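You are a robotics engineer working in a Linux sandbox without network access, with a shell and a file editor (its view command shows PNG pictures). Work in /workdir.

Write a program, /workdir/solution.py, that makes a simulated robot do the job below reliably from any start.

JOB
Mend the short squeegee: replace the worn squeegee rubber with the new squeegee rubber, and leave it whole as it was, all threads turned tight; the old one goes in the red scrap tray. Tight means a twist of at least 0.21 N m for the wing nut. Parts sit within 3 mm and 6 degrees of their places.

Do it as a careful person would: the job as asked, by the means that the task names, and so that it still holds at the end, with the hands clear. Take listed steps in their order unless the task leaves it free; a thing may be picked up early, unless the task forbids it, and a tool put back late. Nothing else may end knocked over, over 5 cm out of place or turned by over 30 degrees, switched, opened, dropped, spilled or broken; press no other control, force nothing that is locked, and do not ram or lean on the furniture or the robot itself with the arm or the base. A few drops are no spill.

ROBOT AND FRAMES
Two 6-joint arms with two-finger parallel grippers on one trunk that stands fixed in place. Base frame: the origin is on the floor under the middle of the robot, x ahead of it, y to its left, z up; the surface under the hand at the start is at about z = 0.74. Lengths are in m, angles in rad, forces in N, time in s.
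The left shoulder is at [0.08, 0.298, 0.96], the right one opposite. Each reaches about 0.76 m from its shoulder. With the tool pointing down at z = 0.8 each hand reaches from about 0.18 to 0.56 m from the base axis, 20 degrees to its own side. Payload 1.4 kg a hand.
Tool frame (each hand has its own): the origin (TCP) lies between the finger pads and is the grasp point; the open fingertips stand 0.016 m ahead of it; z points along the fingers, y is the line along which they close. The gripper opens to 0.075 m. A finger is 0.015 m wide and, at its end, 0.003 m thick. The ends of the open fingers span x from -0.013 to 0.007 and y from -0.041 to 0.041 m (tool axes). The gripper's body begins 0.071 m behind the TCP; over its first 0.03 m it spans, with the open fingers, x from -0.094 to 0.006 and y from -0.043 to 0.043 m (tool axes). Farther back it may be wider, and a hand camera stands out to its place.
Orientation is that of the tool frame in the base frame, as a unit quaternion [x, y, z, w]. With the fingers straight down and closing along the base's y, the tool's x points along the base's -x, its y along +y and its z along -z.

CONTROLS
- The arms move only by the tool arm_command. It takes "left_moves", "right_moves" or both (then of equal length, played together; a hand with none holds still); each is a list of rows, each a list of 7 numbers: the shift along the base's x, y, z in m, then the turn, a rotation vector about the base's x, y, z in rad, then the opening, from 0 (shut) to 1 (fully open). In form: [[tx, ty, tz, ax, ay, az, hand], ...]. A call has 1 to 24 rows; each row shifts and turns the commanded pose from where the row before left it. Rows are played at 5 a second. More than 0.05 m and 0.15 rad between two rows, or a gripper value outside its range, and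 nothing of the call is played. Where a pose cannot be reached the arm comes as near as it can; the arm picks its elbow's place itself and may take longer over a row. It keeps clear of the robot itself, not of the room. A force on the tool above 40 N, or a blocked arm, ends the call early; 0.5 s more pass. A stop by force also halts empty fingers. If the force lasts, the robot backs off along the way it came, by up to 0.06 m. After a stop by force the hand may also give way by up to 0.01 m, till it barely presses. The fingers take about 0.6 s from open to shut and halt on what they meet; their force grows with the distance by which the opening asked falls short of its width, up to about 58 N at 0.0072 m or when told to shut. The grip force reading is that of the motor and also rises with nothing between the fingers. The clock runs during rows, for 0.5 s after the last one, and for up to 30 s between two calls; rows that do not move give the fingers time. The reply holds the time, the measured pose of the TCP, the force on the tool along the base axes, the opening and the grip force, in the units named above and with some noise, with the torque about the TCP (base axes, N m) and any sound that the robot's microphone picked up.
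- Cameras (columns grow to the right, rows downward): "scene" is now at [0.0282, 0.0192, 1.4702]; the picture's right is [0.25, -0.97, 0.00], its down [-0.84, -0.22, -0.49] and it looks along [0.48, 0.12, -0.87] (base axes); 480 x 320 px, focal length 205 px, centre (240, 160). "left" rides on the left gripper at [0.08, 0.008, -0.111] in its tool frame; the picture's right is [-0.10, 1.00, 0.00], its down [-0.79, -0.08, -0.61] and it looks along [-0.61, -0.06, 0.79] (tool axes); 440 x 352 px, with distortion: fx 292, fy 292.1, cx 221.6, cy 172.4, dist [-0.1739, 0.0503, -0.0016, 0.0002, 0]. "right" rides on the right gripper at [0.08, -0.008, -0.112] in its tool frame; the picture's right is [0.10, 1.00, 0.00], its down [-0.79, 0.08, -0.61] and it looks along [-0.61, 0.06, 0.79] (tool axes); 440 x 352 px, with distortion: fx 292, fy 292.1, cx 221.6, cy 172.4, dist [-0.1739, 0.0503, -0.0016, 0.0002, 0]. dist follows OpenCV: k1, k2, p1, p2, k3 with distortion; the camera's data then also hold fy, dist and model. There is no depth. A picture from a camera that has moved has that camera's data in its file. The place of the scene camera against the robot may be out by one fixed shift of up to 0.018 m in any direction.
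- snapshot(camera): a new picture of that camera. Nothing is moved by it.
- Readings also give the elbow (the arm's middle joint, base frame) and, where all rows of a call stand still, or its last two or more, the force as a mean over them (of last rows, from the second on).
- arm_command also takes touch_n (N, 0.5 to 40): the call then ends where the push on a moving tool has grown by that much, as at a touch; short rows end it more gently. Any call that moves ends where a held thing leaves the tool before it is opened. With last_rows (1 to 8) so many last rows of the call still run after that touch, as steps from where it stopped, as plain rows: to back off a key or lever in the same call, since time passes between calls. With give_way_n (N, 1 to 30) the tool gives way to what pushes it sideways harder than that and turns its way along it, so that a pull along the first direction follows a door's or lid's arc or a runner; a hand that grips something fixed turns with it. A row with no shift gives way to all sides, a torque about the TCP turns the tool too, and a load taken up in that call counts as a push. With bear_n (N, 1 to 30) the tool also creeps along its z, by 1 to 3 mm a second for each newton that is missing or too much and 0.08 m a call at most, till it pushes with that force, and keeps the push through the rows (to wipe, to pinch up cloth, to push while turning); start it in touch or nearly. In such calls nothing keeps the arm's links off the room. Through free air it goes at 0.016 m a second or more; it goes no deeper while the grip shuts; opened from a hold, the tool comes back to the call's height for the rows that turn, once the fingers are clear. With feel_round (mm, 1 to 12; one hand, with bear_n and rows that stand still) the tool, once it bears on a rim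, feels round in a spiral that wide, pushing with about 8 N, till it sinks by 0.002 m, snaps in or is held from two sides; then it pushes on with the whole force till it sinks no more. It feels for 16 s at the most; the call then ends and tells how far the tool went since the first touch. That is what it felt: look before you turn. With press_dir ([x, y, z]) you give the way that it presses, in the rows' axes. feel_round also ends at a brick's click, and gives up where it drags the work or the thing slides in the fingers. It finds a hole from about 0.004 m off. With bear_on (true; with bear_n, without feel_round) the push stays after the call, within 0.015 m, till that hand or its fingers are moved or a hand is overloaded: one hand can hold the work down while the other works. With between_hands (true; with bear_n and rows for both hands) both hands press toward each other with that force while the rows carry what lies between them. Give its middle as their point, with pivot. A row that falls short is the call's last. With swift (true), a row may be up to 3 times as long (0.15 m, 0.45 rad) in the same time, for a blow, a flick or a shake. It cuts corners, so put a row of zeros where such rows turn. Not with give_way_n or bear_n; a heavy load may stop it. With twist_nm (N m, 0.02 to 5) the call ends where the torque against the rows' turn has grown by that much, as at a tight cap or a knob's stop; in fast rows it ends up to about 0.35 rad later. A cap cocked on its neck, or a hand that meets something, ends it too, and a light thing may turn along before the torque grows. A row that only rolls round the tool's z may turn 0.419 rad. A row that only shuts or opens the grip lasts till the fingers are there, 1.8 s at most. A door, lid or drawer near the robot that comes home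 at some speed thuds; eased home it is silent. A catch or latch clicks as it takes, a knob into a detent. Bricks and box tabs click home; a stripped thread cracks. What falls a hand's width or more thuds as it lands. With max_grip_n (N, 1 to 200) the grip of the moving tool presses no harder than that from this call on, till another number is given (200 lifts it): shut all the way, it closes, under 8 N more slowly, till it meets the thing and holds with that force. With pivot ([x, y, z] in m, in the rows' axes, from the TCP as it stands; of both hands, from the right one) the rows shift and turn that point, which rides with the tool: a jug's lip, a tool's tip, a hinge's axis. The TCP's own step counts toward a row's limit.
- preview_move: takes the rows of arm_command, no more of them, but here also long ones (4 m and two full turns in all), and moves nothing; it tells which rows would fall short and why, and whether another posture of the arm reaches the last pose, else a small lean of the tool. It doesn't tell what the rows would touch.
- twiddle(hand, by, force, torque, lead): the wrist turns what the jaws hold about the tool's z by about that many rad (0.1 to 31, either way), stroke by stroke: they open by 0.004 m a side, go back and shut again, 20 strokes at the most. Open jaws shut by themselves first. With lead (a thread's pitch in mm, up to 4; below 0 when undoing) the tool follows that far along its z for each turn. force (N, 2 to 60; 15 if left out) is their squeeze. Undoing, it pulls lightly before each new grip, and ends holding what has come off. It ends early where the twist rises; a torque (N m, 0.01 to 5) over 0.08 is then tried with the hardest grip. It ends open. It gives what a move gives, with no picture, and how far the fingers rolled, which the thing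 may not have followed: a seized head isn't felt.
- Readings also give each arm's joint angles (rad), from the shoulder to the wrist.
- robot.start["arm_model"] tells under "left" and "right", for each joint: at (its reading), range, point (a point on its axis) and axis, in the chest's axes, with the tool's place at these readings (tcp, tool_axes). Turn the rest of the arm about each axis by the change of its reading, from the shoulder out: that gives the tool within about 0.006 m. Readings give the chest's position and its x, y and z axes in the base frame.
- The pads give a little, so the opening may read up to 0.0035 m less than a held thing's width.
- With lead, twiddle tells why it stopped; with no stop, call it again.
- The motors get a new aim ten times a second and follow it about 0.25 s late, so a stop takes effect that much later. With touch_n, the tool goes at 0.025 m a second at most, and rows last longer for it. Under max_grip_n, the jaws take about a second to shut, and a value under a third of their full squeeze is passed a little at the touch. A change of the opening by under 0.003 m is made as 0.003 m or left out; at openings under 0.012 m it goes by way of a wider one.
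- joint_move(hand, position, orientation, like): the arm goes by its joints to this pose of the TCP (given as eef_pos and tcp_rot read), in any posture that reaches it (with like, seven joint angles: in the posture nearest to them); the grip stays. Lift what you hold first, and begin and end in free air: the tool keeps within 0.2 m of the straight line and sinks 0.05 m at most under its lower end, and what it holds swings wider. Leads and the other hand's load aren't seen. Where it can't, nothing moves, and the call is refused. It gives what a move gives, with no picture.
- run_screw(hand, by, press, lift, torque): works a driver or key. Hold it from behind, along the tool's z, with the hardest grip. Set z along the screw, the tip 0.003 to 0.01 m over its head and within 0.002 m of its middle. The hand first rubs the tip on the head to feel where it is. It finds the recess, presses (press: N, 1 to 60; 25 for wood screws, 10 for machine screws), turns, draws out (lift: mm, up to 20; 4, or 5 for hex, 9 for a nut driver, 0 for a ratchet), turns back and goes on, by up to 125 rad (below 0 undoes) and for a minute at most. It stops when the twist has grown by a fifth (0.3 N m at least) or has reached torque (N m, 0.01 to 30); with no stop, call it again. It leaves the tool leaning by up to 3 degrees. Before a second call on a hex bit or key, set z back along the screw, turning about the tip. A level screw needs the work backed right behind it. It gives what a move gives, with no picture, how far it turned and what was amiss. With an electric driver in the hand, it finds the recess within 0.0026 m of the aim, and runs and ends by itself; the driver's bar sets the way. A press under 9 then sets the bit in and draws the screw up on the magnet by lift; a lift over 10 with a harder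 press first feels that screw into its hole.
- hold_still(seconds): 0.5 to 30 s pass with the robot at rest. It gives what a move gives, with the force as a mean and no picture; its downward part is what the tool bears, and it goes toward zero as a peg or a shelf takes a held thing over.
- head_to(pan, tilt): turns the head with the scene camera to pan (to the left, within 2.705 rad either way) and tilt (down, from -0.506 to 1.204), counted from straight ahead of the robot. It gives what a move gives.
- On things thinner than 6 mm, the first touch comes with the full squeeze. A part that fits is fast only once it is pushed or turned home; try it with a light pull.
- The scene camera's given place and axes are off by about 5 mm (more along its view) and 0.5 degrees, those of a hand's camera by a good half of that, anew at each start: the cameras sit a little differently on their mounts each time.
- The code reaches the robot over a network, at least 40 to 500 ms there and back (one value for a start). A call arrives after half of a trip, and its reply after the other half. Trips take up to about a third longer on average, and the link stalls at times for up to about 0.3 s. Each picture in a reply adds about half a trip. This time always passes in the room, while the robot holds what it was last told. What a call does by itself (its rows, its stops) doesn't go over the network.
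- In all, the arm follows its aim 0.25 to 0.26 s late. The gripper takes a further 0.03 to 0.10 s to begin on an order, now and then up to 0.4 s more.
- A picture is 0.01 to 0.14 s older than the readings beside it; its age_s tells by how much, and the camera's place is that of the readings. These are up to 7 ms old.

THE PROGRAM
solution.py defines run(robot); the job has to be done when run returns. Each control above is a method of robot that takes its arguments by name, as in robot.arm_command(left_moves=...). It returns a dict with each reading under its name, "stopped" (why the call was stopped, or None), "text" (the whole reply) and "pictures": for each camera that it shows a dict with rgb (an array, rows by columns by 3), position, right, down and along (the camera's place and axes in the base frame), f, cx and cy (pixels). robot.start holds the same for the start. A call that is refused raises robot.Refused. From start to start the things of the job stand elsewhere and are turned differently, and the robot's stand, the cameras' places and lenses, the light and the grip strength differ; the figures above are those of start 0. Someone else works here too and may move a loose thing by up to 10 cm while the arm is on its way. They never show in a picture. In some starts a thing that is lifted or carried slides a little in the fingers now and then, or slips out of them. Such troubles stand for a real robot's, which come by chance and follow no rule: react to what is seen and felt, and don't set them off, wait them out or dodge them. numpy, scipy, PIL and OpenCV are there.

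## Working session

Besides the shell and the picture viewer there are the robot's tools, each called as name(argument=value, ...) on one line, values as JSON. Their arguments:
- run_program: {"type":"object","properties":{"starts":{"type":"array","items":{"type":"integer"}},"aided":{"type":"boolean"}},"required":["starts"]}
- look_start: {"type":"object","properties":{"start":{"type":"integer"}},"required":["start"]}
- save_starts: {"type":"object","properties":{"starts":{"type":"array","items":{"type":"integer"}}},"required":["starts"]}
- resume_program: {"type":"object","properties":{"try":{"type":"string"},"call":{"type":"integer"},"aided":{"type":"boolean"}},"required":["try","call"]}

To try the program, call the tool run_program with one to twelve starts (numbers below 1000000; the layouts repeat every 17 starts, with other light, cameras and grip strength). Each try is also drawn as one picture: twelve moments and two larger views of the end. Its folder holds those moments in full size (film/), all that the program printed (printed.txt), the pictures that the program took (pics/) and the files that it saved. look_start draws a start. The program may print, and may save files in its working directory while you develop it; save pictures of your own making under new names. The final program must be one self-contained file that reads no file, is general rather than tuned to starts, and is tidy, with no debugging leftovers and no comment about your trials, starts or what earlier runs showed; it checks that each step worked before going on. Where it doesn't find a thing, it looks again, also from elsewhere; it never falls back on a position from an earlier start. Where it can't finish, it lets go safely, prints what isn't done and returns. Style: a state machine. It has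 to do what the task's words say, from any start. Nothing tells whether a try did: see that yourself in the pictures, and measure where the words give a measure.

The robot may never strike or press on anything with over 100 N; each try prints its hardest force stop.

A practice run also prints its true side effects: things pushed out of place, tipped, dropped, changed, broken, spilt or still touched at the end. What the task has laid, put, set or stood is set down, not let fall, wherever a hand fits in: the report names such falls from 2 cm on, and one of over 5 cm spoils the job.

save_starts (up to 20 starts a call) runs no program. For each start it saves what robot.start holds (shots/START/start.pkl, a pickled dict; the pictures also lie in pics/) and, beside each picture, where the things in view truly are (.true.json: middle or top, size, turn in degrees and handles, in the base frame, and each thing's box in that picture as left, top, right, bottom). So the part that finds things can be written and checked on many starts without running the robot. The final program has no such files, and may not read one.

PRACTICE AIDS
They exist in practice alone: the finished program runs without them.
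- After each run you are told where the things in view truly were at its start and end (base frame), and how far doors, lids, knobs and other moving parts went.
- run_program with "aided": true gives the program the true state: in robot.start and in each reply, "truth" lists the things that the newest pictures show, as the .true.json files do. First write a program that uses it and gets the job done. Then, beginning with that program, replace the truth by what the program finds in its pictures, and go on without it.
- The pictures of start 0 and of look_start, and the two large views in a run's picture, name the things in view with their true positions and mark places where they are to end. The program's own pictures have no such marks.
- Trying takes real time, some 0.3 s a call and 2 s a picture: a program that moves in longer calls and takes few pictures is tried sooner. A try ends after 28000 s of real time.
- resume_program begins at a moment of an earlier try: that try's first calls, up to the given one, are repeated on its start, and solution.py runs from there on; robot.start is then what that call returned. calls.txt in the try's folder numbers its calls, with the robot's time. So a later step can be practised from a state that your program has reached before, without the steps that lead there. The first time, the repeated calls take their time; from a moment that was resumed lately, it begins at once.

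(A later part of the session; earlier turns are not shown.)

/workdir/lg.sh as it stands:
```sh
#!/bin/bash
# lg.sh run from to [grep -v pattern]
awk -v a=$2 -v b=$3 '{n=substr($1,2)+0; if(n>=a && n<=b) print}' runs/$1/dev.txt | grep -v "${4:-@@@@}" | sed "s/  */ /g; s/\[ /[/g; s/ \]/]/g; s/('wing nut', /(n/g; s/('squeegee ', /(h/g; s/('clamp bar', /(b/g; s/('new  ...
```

```bash
cd /workdir && cat src/e_cell.py src/f_parts.py
```

```text
# ---------------------------------------------------------------- the workplace

class Cell:
    """The two hands, the board's map, and looking."""
    # The left hand's poses for mapping the board: x, y, z and yaw in degrees. The right hand's are mirrored.
    SURVEY = [(-0.07, 0.03, 0.15, 0), (-0.07, 0.1, 0.14, -40), (-0.03, 0.06, 0.11, -90), (-0.05, 0.2, 0.12, -80),
              (-0.07, 0.24, 0.13, 0), (-0.01, 0.14, 0.08, 30), (-0.085, 0.08, 0.07, 0), (-0.085, 0.0, 0.07, -90)]

    def __init__(self, robot):
        self.robot = robot
        self.hands = [Hand(robot, "left"), Hand(robot, "right")]
        self.board = Board()

    def other(self, hand):
        return self.hands[hand is self.hands[0]]

    def park(self, hand):
        """Takes a hand up and aside."""
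        p = apply(twist(hand.errors[9:15]) @ hand.work, (0.24, 0.36 * hand.sign, BOARD_TOP + 0.19))
        self.rise(hand, 0.065)
        hand.unread = np.zeros(6)
        hand.move((*p, yaw_of(hand.work), 0), trim=np.zeros(6), pace=0.045, spin=0.2)
        hand.parked = True

    def find_squeegee_from_afar(self):
        """Sets the work frame roughly, from the head's camera."""
        for head in (None, (0.0, 1.0), (0.35, 0.95), (-0.35, 0.95), (0.0, 0.7)):
            if head:
                for hand in self.hands:
                    if not hand.parked:
                        self.park(hand)
                self.robot.head_to(pan=head[0], tilt=head[1])
            view = View(self.robot.snapshot(camera="scene")["pictures"]["scene"])
            view.T = frame((0, 0, -BOARD_TOP)) @ view.read
            ground = np.stack(np.meshgrid(np.linspace(0.2, 0.65, 40), np.linspace(-0.4, 0.4, 60), 0), -1).reshape(-1, 3)
            uv = view.pixels(ground)
            ground, (u, v) = ground[view.inside(uv)], uv[view.inside(uv)].round().astype(int).T
            bright = view.lightness[v, u] > np.percentile(view.lightness[v, u], 60) - 0.3
            warm = view.warmth[v, u] > np.percentile(view.warmth[v, u][bright], 10) + 0.2
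            if (bright & warm).sum() < 50:
                continue
            view.tone = view.tone_at(ground[bright & warm])
            T, fit = find_pattern([view], BAR_TOP, (0.42, 0.0), 0.35, np.arange(-45, 46, 3) * DEG, SQUEEGEE_PATTERN, 0.003)
            print(f"head camera: squeegee at {T[:2, 3].round(3)}, fit {fit:.2f}")
            if fit > 0.45:
                for hand in self.hands:
                    hand.work = inv(frame((0, 0, BOARD_TOP - BAR_TOP)) @ T)
                    hand.take_pose()
                return
        raise Trouble("the squeegee was not found")

    def rebase(self, origin, scale=1.0):
        self.board.rebase(origin, scale)
        for hand in self.hands:
            hand.work = inv(origin) @ hand.work
            hand.learn(3)
            hand.take_pose()

    def centre_on_bar(self):
        """Ties the work frame and its scale to the clamp bar as it lies on the studs."""
        rough, _ = find_pattern(self.board.views, BAR_TOP, (0, 0), 0.04, np.arange(-8, 8.1) * DEG, SQUEEGEE_PATTERN, 0.001)
        rough[2, 3] = 0

        def place(x):
            return rough @ flat_frame(x[0], x[1], 0, x[2]) @ np.diag([1 + x[3]] * 3 + [1]) @ frame((0, 0, BAR_TOP - BAR_HALF[2]))

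        shots = [(v, darkness(v), box_shape(v, BAR_HALF), v.hidden) for v in self.board.views
                 if v.inside(v.pixels([(0, -0.03, BAR_TOP), (0, 0.03, BAR_TOP)])).any()]
        x, share = fit_outline(shots, place, (0.004, 0.004, 0.03, 0.03), (8, 6, 4, 2, 2))
        print(f"bar: off by {(place(x)[:2, 3] * 1000).round(1)} mm, {x[2] / DEG:.2f} degrees, scale {x[3] * 100:.2f} %, share {share:.2f}")
        if share < 0.4:
            raise Trouble("the clamp bar was not made out")
        self.rebase(rough @ flat_frame(x[0], x[1], 0, x[2]), 1 + x[3])

    def finger_mask(self, hand, view):
        T, mask = hand.tool_in(view), np.zeros((view.h, view.w), np.uint8)
        for s in (-1, 1):
            for (z0, back0, thick0), (z1, back1, thick1) in (((0.001, -0.007, 0.004), (-0.02, -0.025, 0.008)),
                                                             ((-0.02, -0.025, 0.008), (-0.07, -0.07, 0.03))):
                P = [(x, s * (hand.width / 2 + y), z) for z, back, thick in ((z0, back0, thick0), (z1, back1, thick1))
                     for x in (back, 0.007) for y in (-0.0005, thick)]
                cv2.fillConvexPoly(mask, cv2.convexHull(view.pixels(apply(T, P)).round().astype(np.int32)), 1)
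        mask[int(view.pixels(apply(T, (0.007, 0, -0.075)))[1]):] = 1
        return cv2.dilate(mask, disk(2))

    def within_reach(self, hand, pose):
        """The pose, drawn toward the shoulder as far as needed."""
        pose = np.array(pose, float)
        for _ in range(20):
            if hand.margin(pose) > 0.05:
                break
            pose[:2] += 0.015 * unit((hand.shoulder() - pose[:3])[:2])
        return pose

    def survey(self):
        """Maps the board with both hands' cameras, and learns the arms' errors on the way."""
        front = np.stack(np.meshgrid(np.linspace(-0.14, -0.05, 20), np.linspace(-0.3, 0.3, 60), 0), -1).reshape(-1, 3)
        first = max(self.hands, key=lambda h: h.margin((-0.06, 0, 0.15, 0, 0)))
        for hand in (first, self.other(first)):
            s, hand.parked = hand.sign, False
            for x, y, z, yaw in self.SURVEY:
                hand.move(self.within_reach(hand, (x, s * y, z, s * yaw * DEG, 0)), rest=1)
                view = hand.picture()
                if hand.tone is None:
                    view.tone = hand.tone = view.tone_at(front)
                view.hidden = self.finger_mask(hand, view)
                if not self.board.views:
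                    T, fit = find_pattern([view], BAR_TOP, (0, 0), 0.07, np.arange(-12, 12.1, 1) * DEG, SQUEEGEE_PATTERN, 0.001)
                    print(f"hand camera: squeegee at {T[:2, 3].round(3)}, fit {fit:.2f}")
                    if fit < 0.3:
                        continue
                    view.T = inv(frame((0, 0, -BAR_TOP)) @ T) @ view.T
                    view.mark_wood(0.006)
                elif not self.board.locate(view, 0.06 if len(hand.sights) < 3 else 0.025):
                    print("survey: picture not placed", hand.side, x, y)
                    continue
                self.board.views.append(view)
                hand.sights.append((view, hand.q))
                self.board.adjust(3 if len(self.board.views) < 5 else 0)
                if len(self.board.views) == 3:
                    self.centre_on_bar()
                hand.learn(3)
            if len(hand.sights) < 5 or not hand.calibrate_camera([view for view, _ in hand.sights]):
                raise Trouble(f"the {hand.side} hand could not find its bearings")
            hand.learn(3)
            if hand is first:
                self.park(hand)
        self.board.adjust(4)
        self.centre_on_bar()

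    def look(self, hand):
        """A picture. It is sure where the board told its camera's pose; else that rests on the readings."""
        view = hand.picture()
        guess = view.T
        for reach in (0.008, 0.02):
            view.T = guess
            if self.board.locate(view, reach) and np.linalg.norm(gap(view.T, guess) * np.repeat([1, 0.2], 3)) < 0.015:
                view.sure = True
                break
        else:
            view.T = guess
        view.hidden = self.finger_mask(hand, view)
        view.tool = hand.tool_in(view)
        hand.unread = gap(view.tool, hand.believed())
        return view

    def check(self, hand, why):
        """Raises Trouble where a move ended early or the load has left the fingers."""
        part = hand.load
        if part and why:
            hand.jaws(0)
        if part and hand.width < 0.002:
            hand.load = None
            part.T = flat_frame(*(hand.where() @ part.held)[:2, 3], 0, yaw_of(hand.where() @ part.held))
            part.lost = True
            raise Trouble(f"the {part.name} slipped out of the fingers")
        if why:
            raise Trouble(f"the {hand.side} arm was stopped: {why}")

    def rise(self, hand, height):
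        """Goes straight up to at least that height; a load goes in short steps, so that it draws off the studs freely."""
        if not hand.load and hand.pose[2] < height - 0.002:
            self.check(hand, hand.move(np.r_[hand.pose[:2], height, hand.pose[3:]], trim=hand.trim / 2, pace=0.008))
        for _ in range(12):
            if hand.where()[2, 3] > height - (0.003 if hand.load else 0.01):
                break
            self.check(hand, hand.correct(hand.shifted(z=np.clip(height - hand.pose[2], 0, 0.007)), (0.8, 0.8, 0.5)))

    def travel(self, hand, pose, opening=None):
        """Goes up, across and down to pose, with the other hand out of the way."""
        other = self.other(hand)
        if not other.parked:
            self.park(other)
        hand.parked = False
        height = CARRY_HEIGHT + GRIP_HEIGHT if hand.load else 0.065
        self.rise(hand, height)
        hand.opening = hand.opening if opening is None else opening
        hand.unread = np.zeros(6)
        above = np.r_[pose[:2], max(height, pose[2]), pose[3:]]
        trim = np.r_[0, 0, np.clip(hand.trim[2] / 2, 0, 0.004), 0, 0, 0]
        pace, spin = (0.015, 0.14) if hand.load else (0.03, 0.25)
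        self.check(hand, hand.move(above, trim=trim, pace=pace, spin=spin, rest=1))
        if pose[2] < height - 1e-6:
            self.check(hand, hand.move(pose, pace=0.006, rest=1))

    def lower(self, hand, pose):
        """Goes down to pose in short steps, or until something bears the hand. Returns how far above pose it is."""
        for _ in range(int((hand.pose[2] - pose[2]) / 0.003) + 4):
            arrived = hand.pose[2] < pose[2] + 1e-6
            step = np.r_[pose[:2], max(pose[2], hand.pose[2] - 0.003), pose[3:]]
            self.check(hand, hand.correct(step, (0.4, 0.4, 0.6 * arrived)))
            lag = -hand.miss()[2]
            if hand.bears() and lag > 0.003 or lag > 0.008 or step[2] == pose[2] and (lag < 0.002 or hand.bears()):
                break
        return hand.where()[2, 3] - pose[2]


# ---------------------------------------------------------------- the parts

class Grip:
    """How a hand holds a part: at which point of it, how turned against it, and how leaning."""

    def __init__(self, hand, point, angle, lean, cost):
        self.hand, self.point, self.angle, self.lean, self.cost = hand, point, angle, lean, cost

    def pose(self, T, above=0.0):
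        p = apply(T, self.point) + (0, 0, above)
        return np.r_[p, self.hand.bearing(p) + wrap(yaw_of(T) + self.angle - self.hand.bearing(p)), self.lean]


class Slab:
    """The clamp bar or a rubber. Its frame T lies on its underside, midway between its holes."""
    LYING = np.array([0.004, 0.006, 0.004, 0.06, 0.1, 0.05])
    NUDGED = np.array([0.003, 0.003, 1e-5, 1e-4, 1e-4, 0.03])

    def __init__(self, name, colour, half, hole_x=0.0, z=0.0):
        self.name, self.colour, self.half = name, colour, half
        self.width, self.height = 2 * half[0], 2 * half[2]
        self.opening = self.width + 0.016
        self.middle = frame((-hole_x, 0, half[2]))
        self.T = frame((0, 0, z))
        self.lost = False
        self.held = None

    def grips(self, hand):
        """Across its width and a little toward the camera, which then sees both ends."""
        return [Grip(hand, (self.middle[0, 3], side * offset, GRIP_HEIGHT), -side * np.pi / 2, lean * DEG, cost)
                for side in (-1, 1) for offset, lean, cost in ((0.018, 10, 0), (0.018, 17, 0.01), (0.03, 17, 0.02), (0.03, 24, 0.03))]

    def cover(self, view):
        return view.cover(self.T @ self.middle, -self.half - 0.001, self.half + 0.001)

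    def shade(self, view):
        """An image that is high on this part."""
        if self.colour == "dark":
            return darkness(view)
        return 200 * (view.greenness + (view.warmth / 2 if self.colour == "orange" else 0))

    def fit(self, views, T, spread, reaches=(10, 8, 6, 4, 2, 2)):
        """The frame near T at which the outline fits the pictures, and the share of it that was found."""
        shots = [(v, self.shade(v), box_shape(v, self.half), v.hidden) for v in views]
        x, share = fit_outline(shots, lambda y: T @ twist(y) @ self.middle, spread, reaches)
        return T @ twist(x), share

    def seek(self, views, z, reach, swing):
        """The rough frame of the part at the height z, within reach and swing of where it was, and its fit."""
        pattern, top, fit = slab_pattern(self.colour, self.half), self.T @ self.middle, 0.0
        for far, wide, step, notch in ((reach, swing, 0.002, 3 * DEG), (0.006, 3 * DEG, 0.001, DEG)):
            yaws = yaw_of(top) + np.arange(-wide, wide + 1e-6, notch)
            top, fit = find_pattern(views, z + self.height, top[:2, 3], far, yaws, pattern, step)
        return top @ frame((0, 0, -self.half[2])) @ inv(self.middle), fit

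    def turned(self, T):
        return T @ self.middle @ flat_frame(0, 0, 0, np.pi) @ inv(self.middle)

    def overlap(self, views, T):
        """How well the part's colour fills its outline at T and ends there, from 0 to 1."""
        filled, whole, box, around = 0, 300, T @ self.middle, self.half + (0.004, 0.02, 0)
        for view in views:
            colour, inside = view.colour(self.colour) * (1 - view.hidden), view.cover(box, -self.half, self.half) * (1 - view.hidden)
            filled += (colour * inside).sum()
            whole += np.maximum(inside, colour * view.cover(box, -around, around)).sum()
        return filled / whole

    def spot(self, views, reach=0.14):
        """Finds the part in the pictures. Tells whether it did."""
        def judge(guess, spread, reaches=(20, 14, 10, 6, 4, 2, 2), bonus=0.0):
            T, share = self.fit(views, guess, spread, reaches)
            overlap = self.overlap(views, T)
            on_bench = (T @ self.middle)[0, 3] > BOARD_FRONT - 0.01 and T[2, 3] > -0.015
            return T, (share + overlap + bonus) * (share > 0.45 and overlap > 0.4 and on_bench)

        near, fit = self.seek(views, self.T[2, 3], 0.012, 6 * DEG)
        found = [(None, 0)]
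        if not self.lost:
            found += [judge(self.T, self.LYING, (10, 8, 6, 4, 2, 2), 0.05), judge(near, self.LYING)]
        if max(score for _, score in found) < 1.4 or self.seek(views, self.T[2, 3], reach, np.pi / 2)[1] > fit + 0.1:
            for z in (0.0, 0.008, 0.016, 0.03):
                rough, fit = self.seek(views, z, reach, np.pi / 2)
                if fit > 0.35:
                    found.append(judge(rough, self.LYING * 2))
        T, score = max(found, key=lambda f: f[1])
        if not score:
            return False
        if self.middle[0, 3] and (self.lost or apart(T, self.T) > 0.02):
            T = min((T, self.turned(T)), key=lambda F: self.light_in_holes(views, F))
        self.T, self.lost = T, False
        return True

    def light_in_holes(self, views, T):
        holes = apply(T, [(0, s * STUD_Y, self.height - 0.001) for s in (-1, 1)])
        return sum(sample(cv2.erode(v.lightness, disk(2)), v.pixels(holes)[None]).sum() for v in views)

    def take(self, view):
        """Notes how the part sits in the fingers that have just shut on it."""
        floor = min((0.0, 0.008, PLATE_TOP, RUBBER_TOP), key=lambda z: abs(z - self.T[2, 3]))
        if tilt_of(self.T) < 2 * DEG and abs(floor - self.T[2, 3]) < 0.002:
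            self.T, _ = self.fit([view], flat_frame(*self.T[:2, 3], floor, yaw_of(self.T)), self.NUDGED)
        else:
            self.T, _ = self.fit([view], self.T, self.LYING)
        self.held = inv(view.tool) @ self.T

    def edges(self, eye):
        """The edges of its top, of its holes and of the end that faces eye."""
        (x, y, _), m, top = self.half, self.middle[0, 3], self.height
        return np.vstack([line_edges((m - x, s * y, z), (m + x, s * y, z), 10) for s, z in ((-1, top), (1, top), (np.sign(eye[1]), 0))]
                         + [line_edges((m + s * x, -y, top), (m + s * x, y, top), 10) for s in (-1, 1)]
                         + [circle_edges(0, s * STUD_Y, top, 0.0036, 14) for s in (-1, 1)])

    def follow(self, view):
        """Looks how far the part has sunk and swung between the fingers, and allows for it. Tells whether its seat is known."""
        guess, pivot = view.tool @ self.held, inv(self.held)[:3, 3] + (0, 0, 0.002)
        shots = [(view, self.edges(apply(inv(guess), view.eye)) - np.r_[pivot, 0, 0, 0])]
        (T, fit), (shifted, better) = (match_edges(shots, guess @ frame(pivot), (0, along, 0.003, 0.25, 0, 0), (1, 0.002, 0.001, 0.02, 1, 1))
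                                       for along in (0, 0.012))
        known = fit > max(0.4, better - 0.07)
        if better > 0.4:
            self.held = inv(view.tool) @ (T if known else shifted) @ frame(-pivot)
        self.T = view.tool @ self.held
        print(f"follow {self.name} {(gap(self.T, guess) * np.repeat([1000, 1 / DEG], 3)).round(1)} {fit:.2f} {better:.2f}")
        return known


class Tray(Slab):
    """The scrap tray. It stands level, and is told by its red silhouette."""

    def __init__(self):
        super().__init__("scrap tray", "red", TRAY_HALF)

    def fit(self, views, T):
        """The frame near T whose box holds all the red, with only red within its rim; and the fit in the worst picture."""
        seen = [(1 - v.hidden) * (1 - v.colour("orange")) for v in views]
        red = [v.colour("red") * s for v, s in zip(views, seen)]
        other = [s - r for s, r in zip(seen, red)]

        def totals(images, F, foot=0.0, margin=0.0):
            x, y = self.half[:2] + margin
            return np.array([image[v.cover(F, (-x, -y, foot), (x, y, self.height)) > 0].sum() for v, image in zip(views, images)])

        moves = np.stack(np.meshgrid(*[(0, 1, -1)] * 3), -1).reshape(-1, 3)
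        for step in (0.016, 0.008, 0.004, 0.002, 0.001):
            for _ in range(12):
                frames = [T @ flat_frame(x, y, 0, 10 * yaw) for x, y, yaw in moves * step]
                gain = np.array([(totals(red, F) - totals(other, F, self.height)).sum() for F in frames])
                best = np.argmax(gain - 3000 * step * abs(moves).sum(1))
                T = frames[best]
                if best == 0:
                    break
        whole = totals(red, T, margin=0.03) + totals(other, T, self.height)
        return T, min((totals(red, T) / np.maximum(whole, 1))[whole > 3000], default=0.0)

    def spot(self, views, reach=0.14):
        T, fit = self.fit(views, self.T)
        if self.lost or fit < 0.8:
            T, fit = self.fit(views, self.seek(views, 0.0, reach, np.pi / 2)[0])
        if fit > 0.75:
            self.T, self.lost = T, False
        return fit > 0.75

    def holds(self, slab):
        corners = apply(inv(self.T) @ slab.T @ slab.middle, [slab.half * (a, b, 1) for a in (-1, 1) for b in (-1, 1)])
        return not slab.lost and (abs(corners[:, :2]) < self.half[:2]).all() and corners[:, 2].max() < self.height


class Nut:
    """A wing nut. Its frame T lies under its hub, with x along the wings.

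    wound is the height that it would have on its stud if the thread had no end."""
    EDGES = nut_edges()
    name, width, height, opening = "wing nut", 0.0125, 0.019, 0.03

    def __init__(self, end):
        self.end = end
        self.T = flat_frame(0, end * STUD_Y, BAR_TOP, np.pi / 2)
        self.wound = BAR_TOP
        self.lost = False
        self.held = self.twin = None

    def grips(self, hand):
        """By the hub, with the wings between the fingers."""
        return [Grip(hand, (0, 0, GRIP_HEIGHT), angle, lean * DEG, cost) for angle in (0, np.pi) for lean, cost in ((10, 0), (16, 0.01))]

    def cover(self, view):
        return view.cover(self.T, (-0.016, -0.007, 0), (0.016, 0.007, self.height))

    def match(self, views, T, reach, swing, rise=0.0):
        return match_edges([(v, self.EDGES) for v in views], T, (*np.broadcast_to(reach, 2), rise, 0, 0, swing),
                           (0.001, 0.001, 0.001, 1, 1, 0.15))

    def hubs(self, view, z, reach):
        """The likeliest places of a hub that stands at the height z, away from the studs and the other nut."""
        steps = np.arange(-reach, reach, 0.001)
        P = np.stack(np.meshgrid(self.T[0, 3] + steps, self.T[1, 3] + steps, z), -1).reshape(-1, 3)
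        free = view.inside(view.pixels(P), 12) & (np.linalg.norm(P[:, :2] - self.twin.T[:2, 3], axis=1) > 0.014)
        for s in (-1, 1):
            free &= np.linalg.norm(P[:, :2] - view.hit(view.pixels([(0, s * STUD_Y, STUD_TOP)]), z + HUB_TOP)[:, :2], axis=1) > 0.005
        frames, fit = np.tile(np.eye(4), (free.sum(), 1, 1)), np.zeros(len(P), np.float32)
        frames[:, :3, 3] = P[free]
        fit[free] = np.concatenate([[]] + [edge_fit(view, self.EDGES[:44:2], frames[k:k + 4000]) for k in range(0, len(frames), 4000)])
        peaks = np.flatnonzero((fit == cv2.dilate(fit.reshape(len(steps), -1), disk(5)).ravel()) & (fit > 0.25))
        return P[peaks[np.argsort(-fit[peaks])][:8]]

    def spot(self, views, reach=0.14):
        """Finds the nut in the pictures: where it was, on its stud, or upright somewhere near."""
        on_stud = flat_frame(0, self.end * STUD_Y, THREAD_START, yaw_of(self.T))
        T, fit = self.match(views, self.T, 0.004, np.pi / 2)
        if self.lost or fit < 0.3:
            found = [self.match(views, on_stud, 0.003, np.pi / 2)]
            found += [self.match(views, flat_frame(*p, yaw_of(self.T)), 0.001, np.pi / 2)
                      for z in (-0.009, 0.0, PLATE_TOP, RUBBER_TOP, BAR_TOP) for p in self.hubs(views[-1], z, reach)]
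            T, fit = max(found, key=lambda f: f[1])
            if fit < 0.36:
                return False
        self.T, self.lost = T, False
        return True

    def seat(self, view, reach, swing=0.0):
        """The nut's frame between the fingers, sought within reach and swing of where it was taken, and its fit."""
        T = view.tool @ self.held
        edges = held_nut_edges(np.sign(apply(inv(T), view.eye)[0]))
        return match_edges([(view, edges)], T, (reach, 0, 0, 0, swing, 0), (reach / 8, 1, 1, 1, 0.05, 1))

    def take(self, view):
        self.held = inv(view.tool) @ self.T
        self.held[1, 3] = 0
        print("take", (gap(self.seat(view, 0.0007)[0], view.tool @ self.held) * 1000).round(2), self.seat(view, 0.0007)[1])
        self.T = self.seat(view, 0.0007)[0]
        self.held = inv(view.tool) @ self.T

    def follow(self, view):
        """Tells whether the nut still sits in the fingers as it was taken."""
        self.T = view.tool @ self.held
        T, fit = self.seat(view, 0.005, 0.4)
        print(f"follow nut {(gap(T, self.T) * np.repeat([1000, 1 / DEG], 3)).round(1)} {self.seat(view, 0.0007)[1]:.2f} {fit:.2f}")
        return self.seat(view, 0.0007)[1] > fit - 0.15


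class Holder:
    """The squeegee's holder; it has a little play between its cleats."""

    def __init__(self):
        self.T = np.eye(4)

    def stud(self, end, z=0.0):
        return self.T @ frame((0, end * STUD_Y, z))

    def spot(self, views, ends, foot):
        """Finds the studs that show from the height foot up, in pictures from two sides. Tells whether it did."""
        shots = [(v, np.vstack([stud_edges(v.eye - (0, end * STUD_Y, 0), foot) + (0, end * STUD_Y, 0, 0, 0, 0) for end in ends]))
                 for v in views]
        T, fit = match_edges(shots, np.eye(4), (0.003, 0.003, 0, 0, 0, 0.02 * (len(ends) > 1)), (0.0005, 0.0005, 1, 1, 1, 0.01))
        print(f"studs {ends}: {(T[:2, 3] * 1000).round(2)} {yaw_of(T) / DEG:.2f} fit {fit:.2f}")
        if fit > 0.25:
            self.T = T
        return fit > 0.25
```

```bash
cd /workdir && ls runs | tail -12; ls runs/032_start9; W=230 ./lg.sh 032_start9 1 80
```

```text
025_start4
025_start6
025_start7
025_start8
025_start9
026_start14
027_start7
028_start7
029_start14
030_start14
031_start14
032_start9
calls.txt
dev.txt
film
film.png
pics
printed.txt
s_1094.pkl
s_1232.pkl
s_1369.pkl
s_1509.pkl
s_686.pkl
s_821.pkl
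s_957.pkl
solution.py
views.pkl
```

```bash
cd /workdir && cat lg.sh; sed -n 1,60p runs/032_start9/dev.txt | cut -c1-260; ls runs/032_start9/pics | head -40
```

```text
#!/bin/bash
# lg.sh run from to [grep -v pattern]
awk -v a=$2 -v b=$3 '{n=substr($1,2)+0; if(n>=a && n<=b) print}' runs/$1/dev.txt | grep -v "${4:-@@@@}" | sed "s/  */ /g; s/\[ /[/g; s/ \]/]/g; s/('wing nut', /(n/g; s/('squeegee ', /(h/g; s/('clamp bar', /(b/g; s/('new squee', /(new/g; s/('worn sque', /(old/g; s/('red scrap', /(t/g; s/, /,/g" | cut -c1-${W:-230}
[584] === STATE fit_bar -1 clock 0 pics 0 real 0
[587]    look l  [ 3.03 -6.09 67.61] miss [-3.03  6.09  2.39  0.35 -0.09  1.84] F [ 4.8 -2.1  0.7] w 0.0748 [('new squee', [493, 60, 759], -90, 3), ('clamp bar', [459, 71, 753], -90, 0), ('squeegee ', [529, 60, 767], -90, 0)]
[589]    look l  [ 6.29 -2.5  66.04] miss [-6.29  2.5   3.96 -0.44  0.12 -0.71] F [-1.5  1.6 -3. ] w 0.0748 [('new squee', [493, 60, 759], -90, 3), ('clamp bar', [459, 71, 753], -90, 0), ('squeegee ', [529, 60, 767], -90, 0)]
[589] studs (-1, 1): [ 0.04 -0.41] 0.09 fit 0.56
[591]    look l  [-35.63  -1.49  94.6 ] miss [-0.89  0.44  5.4  -0.11 -1.06  1.15] F [ 6.2 -3.4  0.5] w 0.0748 [('new squee', [493, 60, 759], -90, 3), ('clamp bar', [459, 71, 753], -90, 0), ('squeegee ', [529, 60, 767], -90, 0)]
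[594]    look l  [-50.31  41.9   50.91] miss [-0.99 -1.28 -4.04 -0.51  0.36 -0.53] F [0.  0.7 2.4] w 0.0376 [('new squee', [493, 60, 759], -90, 3), ('clamp bar', [459, 71, 753], -90, 0), ('squeegee ', [529, 60, 767], -90, 0)]
[594] the clamp bar is 12 mm from where it was
[598]    look l  [-44.94  39.79  41.15] miss [-1.01 -0.77 -4.47 -0.61  0.19 -0.51] F [-0.5 -1.   1.5] w 0.0376 [('new squee', [493, 60, 759], -90, 3), ('clamp bar', [459, 71, 753], -90, 0), ('squeegee ', [529, 60, 767], -90, 0)]
[598] the clamp bar is 8 mm from where it was
[602]    look l  [-43.13  34.54  36.58] miss [-2.74 -2.88 -3.78 -0.48  0.35 -0.15] F [0.1 0.  2.4] w 0.0376 [('new squee', [493, 60, 759], -90, 3), ('clamp bar', [459, 71, 753], -90, 0), ('squeegee ', [529, 60, 767], -90, 0)]
[604]    look l  [-45.71  31.94  17.  ] miss [-0.46 -1.91 -1.71 -0.61  0.13 -0.03] F [-1.2   2.24  3.63] w 0.0376 [('new squee', [493, 60, 759], -90, 6), ('clamp bar', [459, 71, 753], -90, 0), ('squeegee ', [529, 60, 767], -90, 0)]
[606]    look l  [-45.41  31.77  16.38] miss [ -0.76  -2.15 -12.8   -0.74   0.02  -0.33] F [-6.76  4.34 22.88] w 0.0374 [('new squee', [493, 60, 759], -90, 7), ('clamp bar', [459, 71, 753], -90, 0), ('squeegee ', [529, 60, 767], -90, 0)]
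[610]    look l  [-45.92  12.2   31.36] miss [-0.3  -0.25 -4.46  0.14  0.14  0.16] F [-0.7  0.5  2.1] w 0.0055 [('new squee', [493, 60, 759], -90, 7), ('clamp bar', [459, 71, 753], -90, 0), ('squeegee ', [529, 60, 767], -90, 0)]
[621]    look l  [-42.86  11.41 101.61] miss [-3.36  0.65 -1.61  0.52  0.55  1.07] F [-7.6  5.3 -1.3] w 0.075 [('new squee', [493, 60, 759], -90, 7), ('clamp bar', [459, 73, 753], -90, 0), ('squeegee ', [529, 60, 767], -90, 0)]
[624]    look l  [-47.93  35.76  39.22] miss [-0.03 -0.43 -3.57 -0.37  0.19 -0.63] F [-1.5 -0.1  1.3] w 0.0381 [('new squee', [493, 60, 759], -90, 7), ('clamp bar', [459, 73, 753], -90, 0), ('squeegee ', [529, 60, 767], -90, 0)]
[626]    look l  [-46.08  35.14  16.7 ] miss [-0.02 -0.38 -1.17 -0.51  0.01 -0.37] F [-0.87 -0.16  3.96] w 0.0378 [('new squee', [493, 60, 759], -90, 7), ('clamp bar', [459, 73, 753], -90, 0), ('squeegee ', [529, 60, 767], -90, 0)]
[628]    look l  [-45.99  35.13  16.2 ] miss [ -0.18  -4.16 -13.27  -0.63  -0.07  -0.42] F [-2.9   2.28 24.78] w 0.0376 [('new squee', [493, 60, 760], -90, 9), ('clamp bar', [459, 73, 753], -90, 0), ('squeegee ', [529, 60, 767], -90, 0)]
[632]    look l  [-45.14  13.07  29.17] miss [-1.18 -0.44 -3.65  0.04  0.13  0.38] F [-0.5  0.9  1.7] w 0.0059 [('new squee', [493, 60, 759], -90, 7), ('clamp bar', [459, 73, 753], -90, 0), ('squeegee ', [529, 60, 767], -90, 0)]
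[642]    look l  [-42.76  10.54 101.9 ] miss [-3.55  2.1  -1.9   0.72  0.39  1.19] F [-7.9  4.4 -1.6] w 0.075 [('new squee', [493, 60, 759], -90, 7), ('clamp bar', [459, 73, 753], -90, 0), ('squeegee ', [529, 60, 767], -90, 0)]
[645]    look l  [-47.31  36.68  38.76] miss [-0.55 -0.47 -3.13 -0.67 -0.07 -0.58] F [-1.2  0.   1.4] w 0.0381 [('new squee', [493, 60, 759], -90, 7), ('clamp bar', [459, 73, 753], -90, 0), ('squeegee ', [529, 60, 767], -90, 0)]
[647]    look l  [-45.27  38.54  18.08] miss [-0.66 -0.52 -1.55 -0.25  0.33 -0.05] F [-0.55  0.02  1.98] w 0.0381 [('new squee', [493, 60, 759], -90, 7), ('clamp bar', [459, 73, 753], -90, 0), ('squeegee ', [529, 60, 767], -90, 0)]
[649]    look l  [-45.54  38.46  16.09] miss [ -0.53  -7.03 -13.16  -1.23   0.29  -0.45] F [-6.07  4.99 23.12] w 0.0376 [('new squee', [493, 60, 760], -90, 10), ('clamp bar', [459, 73, 753], -90, 0), ('squeegee ', [529, 60, 767], -90, 0)]
[653]    look l  [-45.36  11.43  29.45] miss [-0.95  1.77 -3.82 -0.04  0.03  0.32] F [-0.8 -0.4  3. ] w 0.0059 [('new squee', [493, 60, 759], -90, 7), ('clamp bar', [459, 73, 753], -90, 0), ('squeegee ', [529, 60, 767], -90, 0)]
[664]    look l  [-44.47  11.55 100.93] miss [-1.84  1.66 -0.93  0.51  0.48  0.98] F [-6.9  5.  -0.3] w 0.0748 [('new squee', [493, 60, 759], -90, 7), ('clamp bar', [459, 75, 753], -90, 0), ('squeegee ', [529, 60, 767], -90, 0)]
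[667]    look l  [-47.63  37.31  39.49] miss [-0.05 -0.39 -4.22 -0.54  0.1  -0.5 ] F [-1.1  0.6  2.2] w 0.0378 [('new squee', [493, 60, 759], -90, 7), ('clamp bar', [459, 75, 753], -90, 0), ('squeegee ', [529, 60, 767], -90, 0)]
[669]    look l  [-45.3   36.18  16.7 ] miss [-0.51 -0.35 -1.4  -0.23 -0.01 -0.28] F [-4.24  0.99  4.01] w 0.0376 [('new squee', [493, 60, 759], -90, 7), ('clamp bar', [459, 75, 753], -90, 0), ('squeegee ', [529, 60, 767], -90, 0)]
[671]    look l  [-45.39  36.01  16.03] miss [ -0.69  -3.32 -13.59  -0.44  -0.2   -0.42] F [-6.19  3.64 24.77] w 0.0374 [('new squee', [493, 60, 760], -90, 10), ('clamp bar', [459, 75, 753], -90, 0), ('squeegee ', [529, 60, 767], -90, 0)]
[675]    look l  [-46.12  13.84  28.31] miss [-0.17  0.82 -3.   -0.07 -0.05  0.24] F [-2.8  0.9  1.2] w 0.0055 [('new squee', [494, 60, 759], -90, 7), ('clamp bar', [459, 75, 753], -90, 0), ('squeegee ', [529, 60, 767], -90, 0)]
[686]    look l  [-43.52  12.94 101.6 ] miss [-2.7   1.72 -1.6   0.67  0.48  1.01] F [-7.3  5.1 -0.4] w 0.0748 [('new squee', [494, 60, 759], -90, 7), ('clamp bar', [459, 76, 753], -90, 0), ('squeegee ', [529, 60, 767], -90, 0)]
[686] put the clamp bar back: the clamp bar could not be taken
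[686] === STATE fit_bar -1 clock 971.3 pics 25 real 176
[688]    look l  [-1.93 -5.04 70.51] miss [ 1.93  5.04 -0.51  0.16 -0.74  1.64] F [-6.9  3.   0.6] w 0.0748 [('new squee', [494, 60, 759], -90, 7), ('clamp bar', [459, 76, 753], -90, 0), ('squeegee ', [529, 60, 767], -90, 0)]
[690]    look l  [ 6.71 -3.53 69.43] miss [-6.71  3.53  0.57 -0.13  0.14 -0.92] F [-9.5  5.7 -0.7] w 0.0748 [('new squee', [494, 60, 759], -90, 7), ('clamp bar', [459, 76, 753], -90, 0), ('squeegee ', [529, 60, 767], -90, 0)]
[690] studs (-1, 1): [-0.3  -0.52] -0.11 fit 0.55
[693]    look l  [-46.69  38.45  38.35] miss [-0.67 -0.58 -3.68 -0.66  0.15 -0.85] F [-1.5 -0.1  2.2] w 0.0376 [('new squee', [494, 60, 759], -90, 7), ('clamp bar', [459, 76, 753], -90, 0), ('squeegee ', [529, 60, 767], -90, 0)]
[695]    look l  [-45.41  36.53  16.81] miss [-0.47 -2.42 -2.49 -0.39  0.04 -0.41] F [-1.32  0.78  3.72] w 0.0376 [('new squee', [493, 60, 760], -90, 8), ('clamp bar', [459, 76, 753], -90, 0), ('squeegee ', [529, 60, 767], -90, 0)]
[697]    look l  [-45.32  36.45  16.36] miss [ -0.62  -2.95 -13.99  -0.61  -0.27  -0.44] F [-6.71  4.05 25.96] w 0.0372 [('new squee', [493, 60, 760], -90, 10), ('clamp bar', [459, 76, 753], -90, 0), ('squeegee ', [529, 60, 767], -90, 0)]
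[701]    look l  [-45.31  14.06  29.45] miss [-0.85  1.45 -4.    0.2  -0.01  0.45] F [-0.9  1.1  1.7] w 0.0055 [('new squee', [494, 60, 759], -90, 7), ('clamp bar', [459, 76, 753], -90, 0), ('squeegee ', [529, 60, 767], -90, 0)]
[712]    look l  [-43.19  13.77 101.99] miss [-2.91  1.74 -1.99  0.54  0.25  0.75] F [-1.3  1.3  1.1] w 0.0748 [('new squee', [494, 60, 759], -90, 7), ('clamp bar', [459, 76, 753], -90, 0), ('squeegee ', [529, 60, 767], -90, 0)]
[715]    look l  [-46.24  37.72  38.83] miss [-0.91  0.32 -4.47 -0.85 -0.02 -0.57] F [-1.6  0.3  2.1] w 0.0378 [('new squee', [494, 60, 759], -90, 7), ('clamp bar', [459, 76, 753], -90, 0), ('squeegee ', [529, 60, 767], -90, 0)]
[717]    look l  [-46.29  37.99  16.82] miss [ 0.62 -1.45 -1.88 -0.31 -0.14 -0.19] F [-2.13 -0.09  3.62] w 0.0378 [('new squee', [493, 60, 760], -90, 8), ('clamp bar', [459, 76, 753], -90, 0), ('squeegee ', [529, 60, 767], -90, 0)]
[719]    look l  [-46.21  37.84  15.97] miss [  0.42  -3.77 -13.37  -0.42  -0.38  -0.31] F [-6.75  3.45 24.52] w 0.0374 [('new squee', [493, 60, 760], -90, 11), ('clamp bar', [459, 76, 753], -90, 0), ('squeegee ', [529, 60, 767], -90, 0)]
[723]    look l  [-45.03  16.03  29.72] miss [-1.08 -0.08 -4.34  0.17  0.12  0.23] F [-1.9  1.6  1.9] w 0.0057 [('new squee', [494, 60, 759], -90, 0), ('clamp bar', [459, 76, 753], -90, 0), ('squeegee ', [529, 60, 767], -90, 0)]
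[733]    look l  [-43.03  13.98 101.96] miss [-2.97  1.97 -1.96  0.5   0.26  0.78] F [-7.8  5.5 -1.1] w 0.0746 [('new squee', [494, 60, 759], -90, 0), ('clamp bar', [460, 77, 753], -90, 0), ('squeegee ', [529, 60, 767], -90, 0)]
[736]    look l  [-45.27  38.08  32.38] miss [-0.32 -0.17 -3.52 -0.57  0.09 -0.58] F [-1.  -0.5  1.8] w 0.0376 [('new squee', [494, 60, 759], -90, 0), ('clamp bar', [460, 77, 753], -90, 0), ('squeegee ', [529, 60, 767], -90, 0)]
[738]    look l  [-45.04  38.34  17.22] miss [-0.26 -1.09 -0.65 -0.69 -0.02 -0.06] F [-3.02  0.98  1.34] w 0.0376 [('new squee', [494, 60, 759], -90, 7), ('clamp bar', [460, 77, 753], -90, 0), ('squeegee ', [529, 60, 767], -90, 0)]
[740]    look l  [-45.14  38.18  16.03] miss [ -0.58  -2.7  -13.35  -0.52   0.19  -0.09] F [-3.69  1.89 23.34] w 0.0372 [('new squee', [493, 59, 760], -90, 10), ('clamp bar', [459, 77, 753], -90, 0), ('squeegee ', [529, 60, 767], -90, 0)]
[744]    look l  [-44.95  16.54  30.04] miss [-1.12  1.07 -4.26  0.21  0.15  0.24] F [-0.2 -0.1  1.6] w 0.0053 [('new squee', [494, 59, 759], -90, 7), ('clamp bar', [459, 77, 753], -90, 0), ('squeegee ', [529, 60, 767], -90, 0)]
[755]    look l  [-42.88  15.83 100.31] miss [-3.08  1.79 -0.31  0.55  0.34  0.9 ] F [-7.8  4.6 -1.8] w 0.0748 [('new squee', [494, 59, 759], -90, 7), ('clamp bar', [460, 78, 753], -90, 0), ('squeegee ', [529, 60, 767], -90, 0)]
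[758]    look l  [-46.33  39.86  38.51] miss [-0.88 -0.09 -3.92 -0.57  0.03 -0.76] F [-0.1 -0.1  1.9] w 0.0378 [('new squee', [494, 59, 759], -90, 7), ('clamp bar', [460, 78, 753], -90, 0), ('squeegee ', [529, 60, 767], -90, 0)]
[760]    look l  [-46.85  40.12  16.52] miss [ 1.19 -1.42 -1.39 -0.54 -0.36 -0.15] F [-6.41  2.2   4.75] w 0.0376 [('new squee', [493, 59, 760], -90, 10), ('clamp bar', [460, 78, 753], -90, 0), ('squeegee ', [529, 60, 767], -90, 0)]
[762]    look l  [-46.62  39.99  15.79] miss [  0.76  -3.52 -12.77  -0.43  -0.12  -0.21] F [-2.49  1.5  23.42] w 0.0374 [('new squee', [493, 59, 760], -90, 11), ('clamp bar', [460, 78, 753], -90, 0), ('squeegee ', [529, 60, 767], -90, 0)]
[766]    look l  [-45.16  17.49  30.41] miss [-0.88  0.79 -4.64  0.07  0.06  0.07] F [-0.2 -0.3  2.1] w 0.0055 [('new squee', [493, 59, 760], -90, 11), ('clamp bar', [460, 78, 753], -90, 0), ('squeegee ', [529, 60, 767], -90, 0)]
[777]    look l  [-44.13  16.53 101.31] miss [-1.89  1.77 -1.31  0.55  0.21  1.06] F [-8.3  4.4 -2.1] w 0.0748 [('new squee', [494, 59, 759], -90, 0), ('clamp bar', [460, 79, 753], -90, 0), ('squeegee ', [529, 60, 767], -90, 0)]
[780]    look l  [-45.23  39.95  33.61] miss [-0.47 -0.8  -4.46 -0.69  0.07 -0.62] F [-3.5  1.1  1. ] w 0.0376 [('new squee', [494, 59, 759], -90, 0), ('clamp bar', [460, 79, 753], -90, 0), ('squeegee ', [529, 60, 767], -90, 0)]
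[782]    look l  [-45.77  39.72  16.95] miss [ 0.58 -1.11 -0.03 -0.48 -0.28 -0.22] F [-5.29  1.89  2.34] w 0.0376 [('new squee', [494, 59, 759], -90, 7), ('clamp bar', [460, 79, 753], -90, 0), ('squeegee ', [529, 60, 767], -90, 0)]
[784]    look l  [-45.85  39.65  16.18] miss [  0.02  -3.15 -13.87  -0.33   0.12  -0.09] F [-2.53  1.75 24.5 ] w 0.0372 [('new squee', [493, 59, 760], -90, 10), ('clamp bar', [460, 79, 753], -90, 0), ('squeegee ', [529, 60, 767], -90, 0)]
[788]    look l  [-44.98  18.86  29.74] miss [-1.06  0.01 -3.86  0.09  0.1   0.24] F [-0.1  0.6  2.8] w 0.0055 [('new squee', [494, 59, 759], -90, 7), ('clamp bar', [460, 79, 753], -90, 0), ('squeegee ', [529, 60, 767], -90, 0)]
[799]    look l  [-44.02  17.69 102.06] miss [-1.95  1.19 -2.06  0.76  0.21  0.9 ] F [-8.4  2.9 -1.5] w 0.075 [('new squee', [494, 59, 759], -90, 7), ('clamp bar', [460, 79, 753], -90, 0), ('squeegee ', [529, 60, 767], -90, 0)]
[802]    look l  [-46.98  41.06  38.03] miss [-0.23 -0.69 -3.47 -0.64  0.2  -0.69] F [-1.1  0.2  2.2] w 0.0381 [('new squee', [494, 59, 759], -90, 7), ('clamp bar', [460, 79, 753], -90, 0), ('squeegee ', [529, 60, 767], -90, 0)]
1000_left.json
1000_left.png
1002_left.json
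1002_left.png
1004_left.json
1004_left.png
1008_left.json
1008_left.png
1019_left.json
1019_left.png
1021_left.json
1021_left.png
1023_left.json
1023_left.png
1026_left.json
1026_left.png
1029_left.json
1029_left.png
1031_left.json
1031_left.png
1035_left.json
1035_left.png
1046_left.json
1046_left.png
1049_left.json
1049_left.png
1051_left.json
1051_left.png
1053_left.json
1053_left.png
1057_left.json
1057_left.png
1068_left.json
1068_left.png
1071_left.json
1071_left.png
1073_left.json
1073_left.png
1075_left.json
1075_left.png
```

```bash
cd /workdir && sed -n 606,624p runs/032_start9/calls.txt | cut -c1-420; cat mont.py; ls runs/032_start9/pics | grep png | sort -n | head -12
```

```text
606 860.1 s snapshot
607 862.5 s arm_command
608 863.4 s arm_command
609 865.6 s arm_command
610 865.7 s snapshot
611 867.1 s arm_command
612 868.3 s arm_command
613 869.5 s arm_command
614 870.6 s arm_command
615 871.8 s arm_command
616 873.0 s arm_command
617 874.1 s arm_command
618 877.5 s arm_command
619 879.5 s arm_command
620 881.3 s arm_command
621 881.4 s snapshot
622 883.8 s arm_command
623 885.6 s arm_command
624 885.6 s snapshot
import sys
from PIL import Image, ImageDraw
def mont(files,out,cols=3,sc=1.5,crop=None):
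    ims=[Image.open(f).convert('RGB') for f in files]
    if crop: ims=[i.crop(crop) for i in ims]
    w=int(max(i.width for i in ims)*sc); h=int(max(i.height for i in ims)*sc)
    rows=(len(ims)+cols-1)//cols
    W=Image.new('RGB',(w*cols,h*rows))
    for k,(i,f) in enumerate(zip(ims,files)):
        i=i.resize((int(i.width*sc),int(i.height*sc)),Image.BICUBIC)
        ImageDraw.Draw(i).text((3,3),f.split('/')[-1],fill=(255,0,255))
        W.paste(i,(w*(k%cols),h*(k//cols)))
    W.save(out)
if __name__=='__main__':
    out=sys.argv[1]; cols=int(sys.argv[2]); sc=float(sys.argv[3]); fs=sys.argv[4:]; crop=None
    if fs[0].startswith('crop='): crop=tuple(int(x) for x in fs[0][5:].split(',')); fs=fs[1:]
    mont(fs,out,cols,sc,crop)
640_left.png
642_left.png
644_left.png
647_left.png
652_left.png
656_left.png
658_left.png
660_left.png
664_left.png
675_left.png
678_left.png
680_left.png
```

```bash
cd /workdir && p=runs/032_start9/pics; python mont.py my/m.png 3 1.3 $p/647_left.png $p/656_left.png $p/658_left.png $p/660_left.png $p/664_left.png $p/675_left.png
```

```text
(no output)
```

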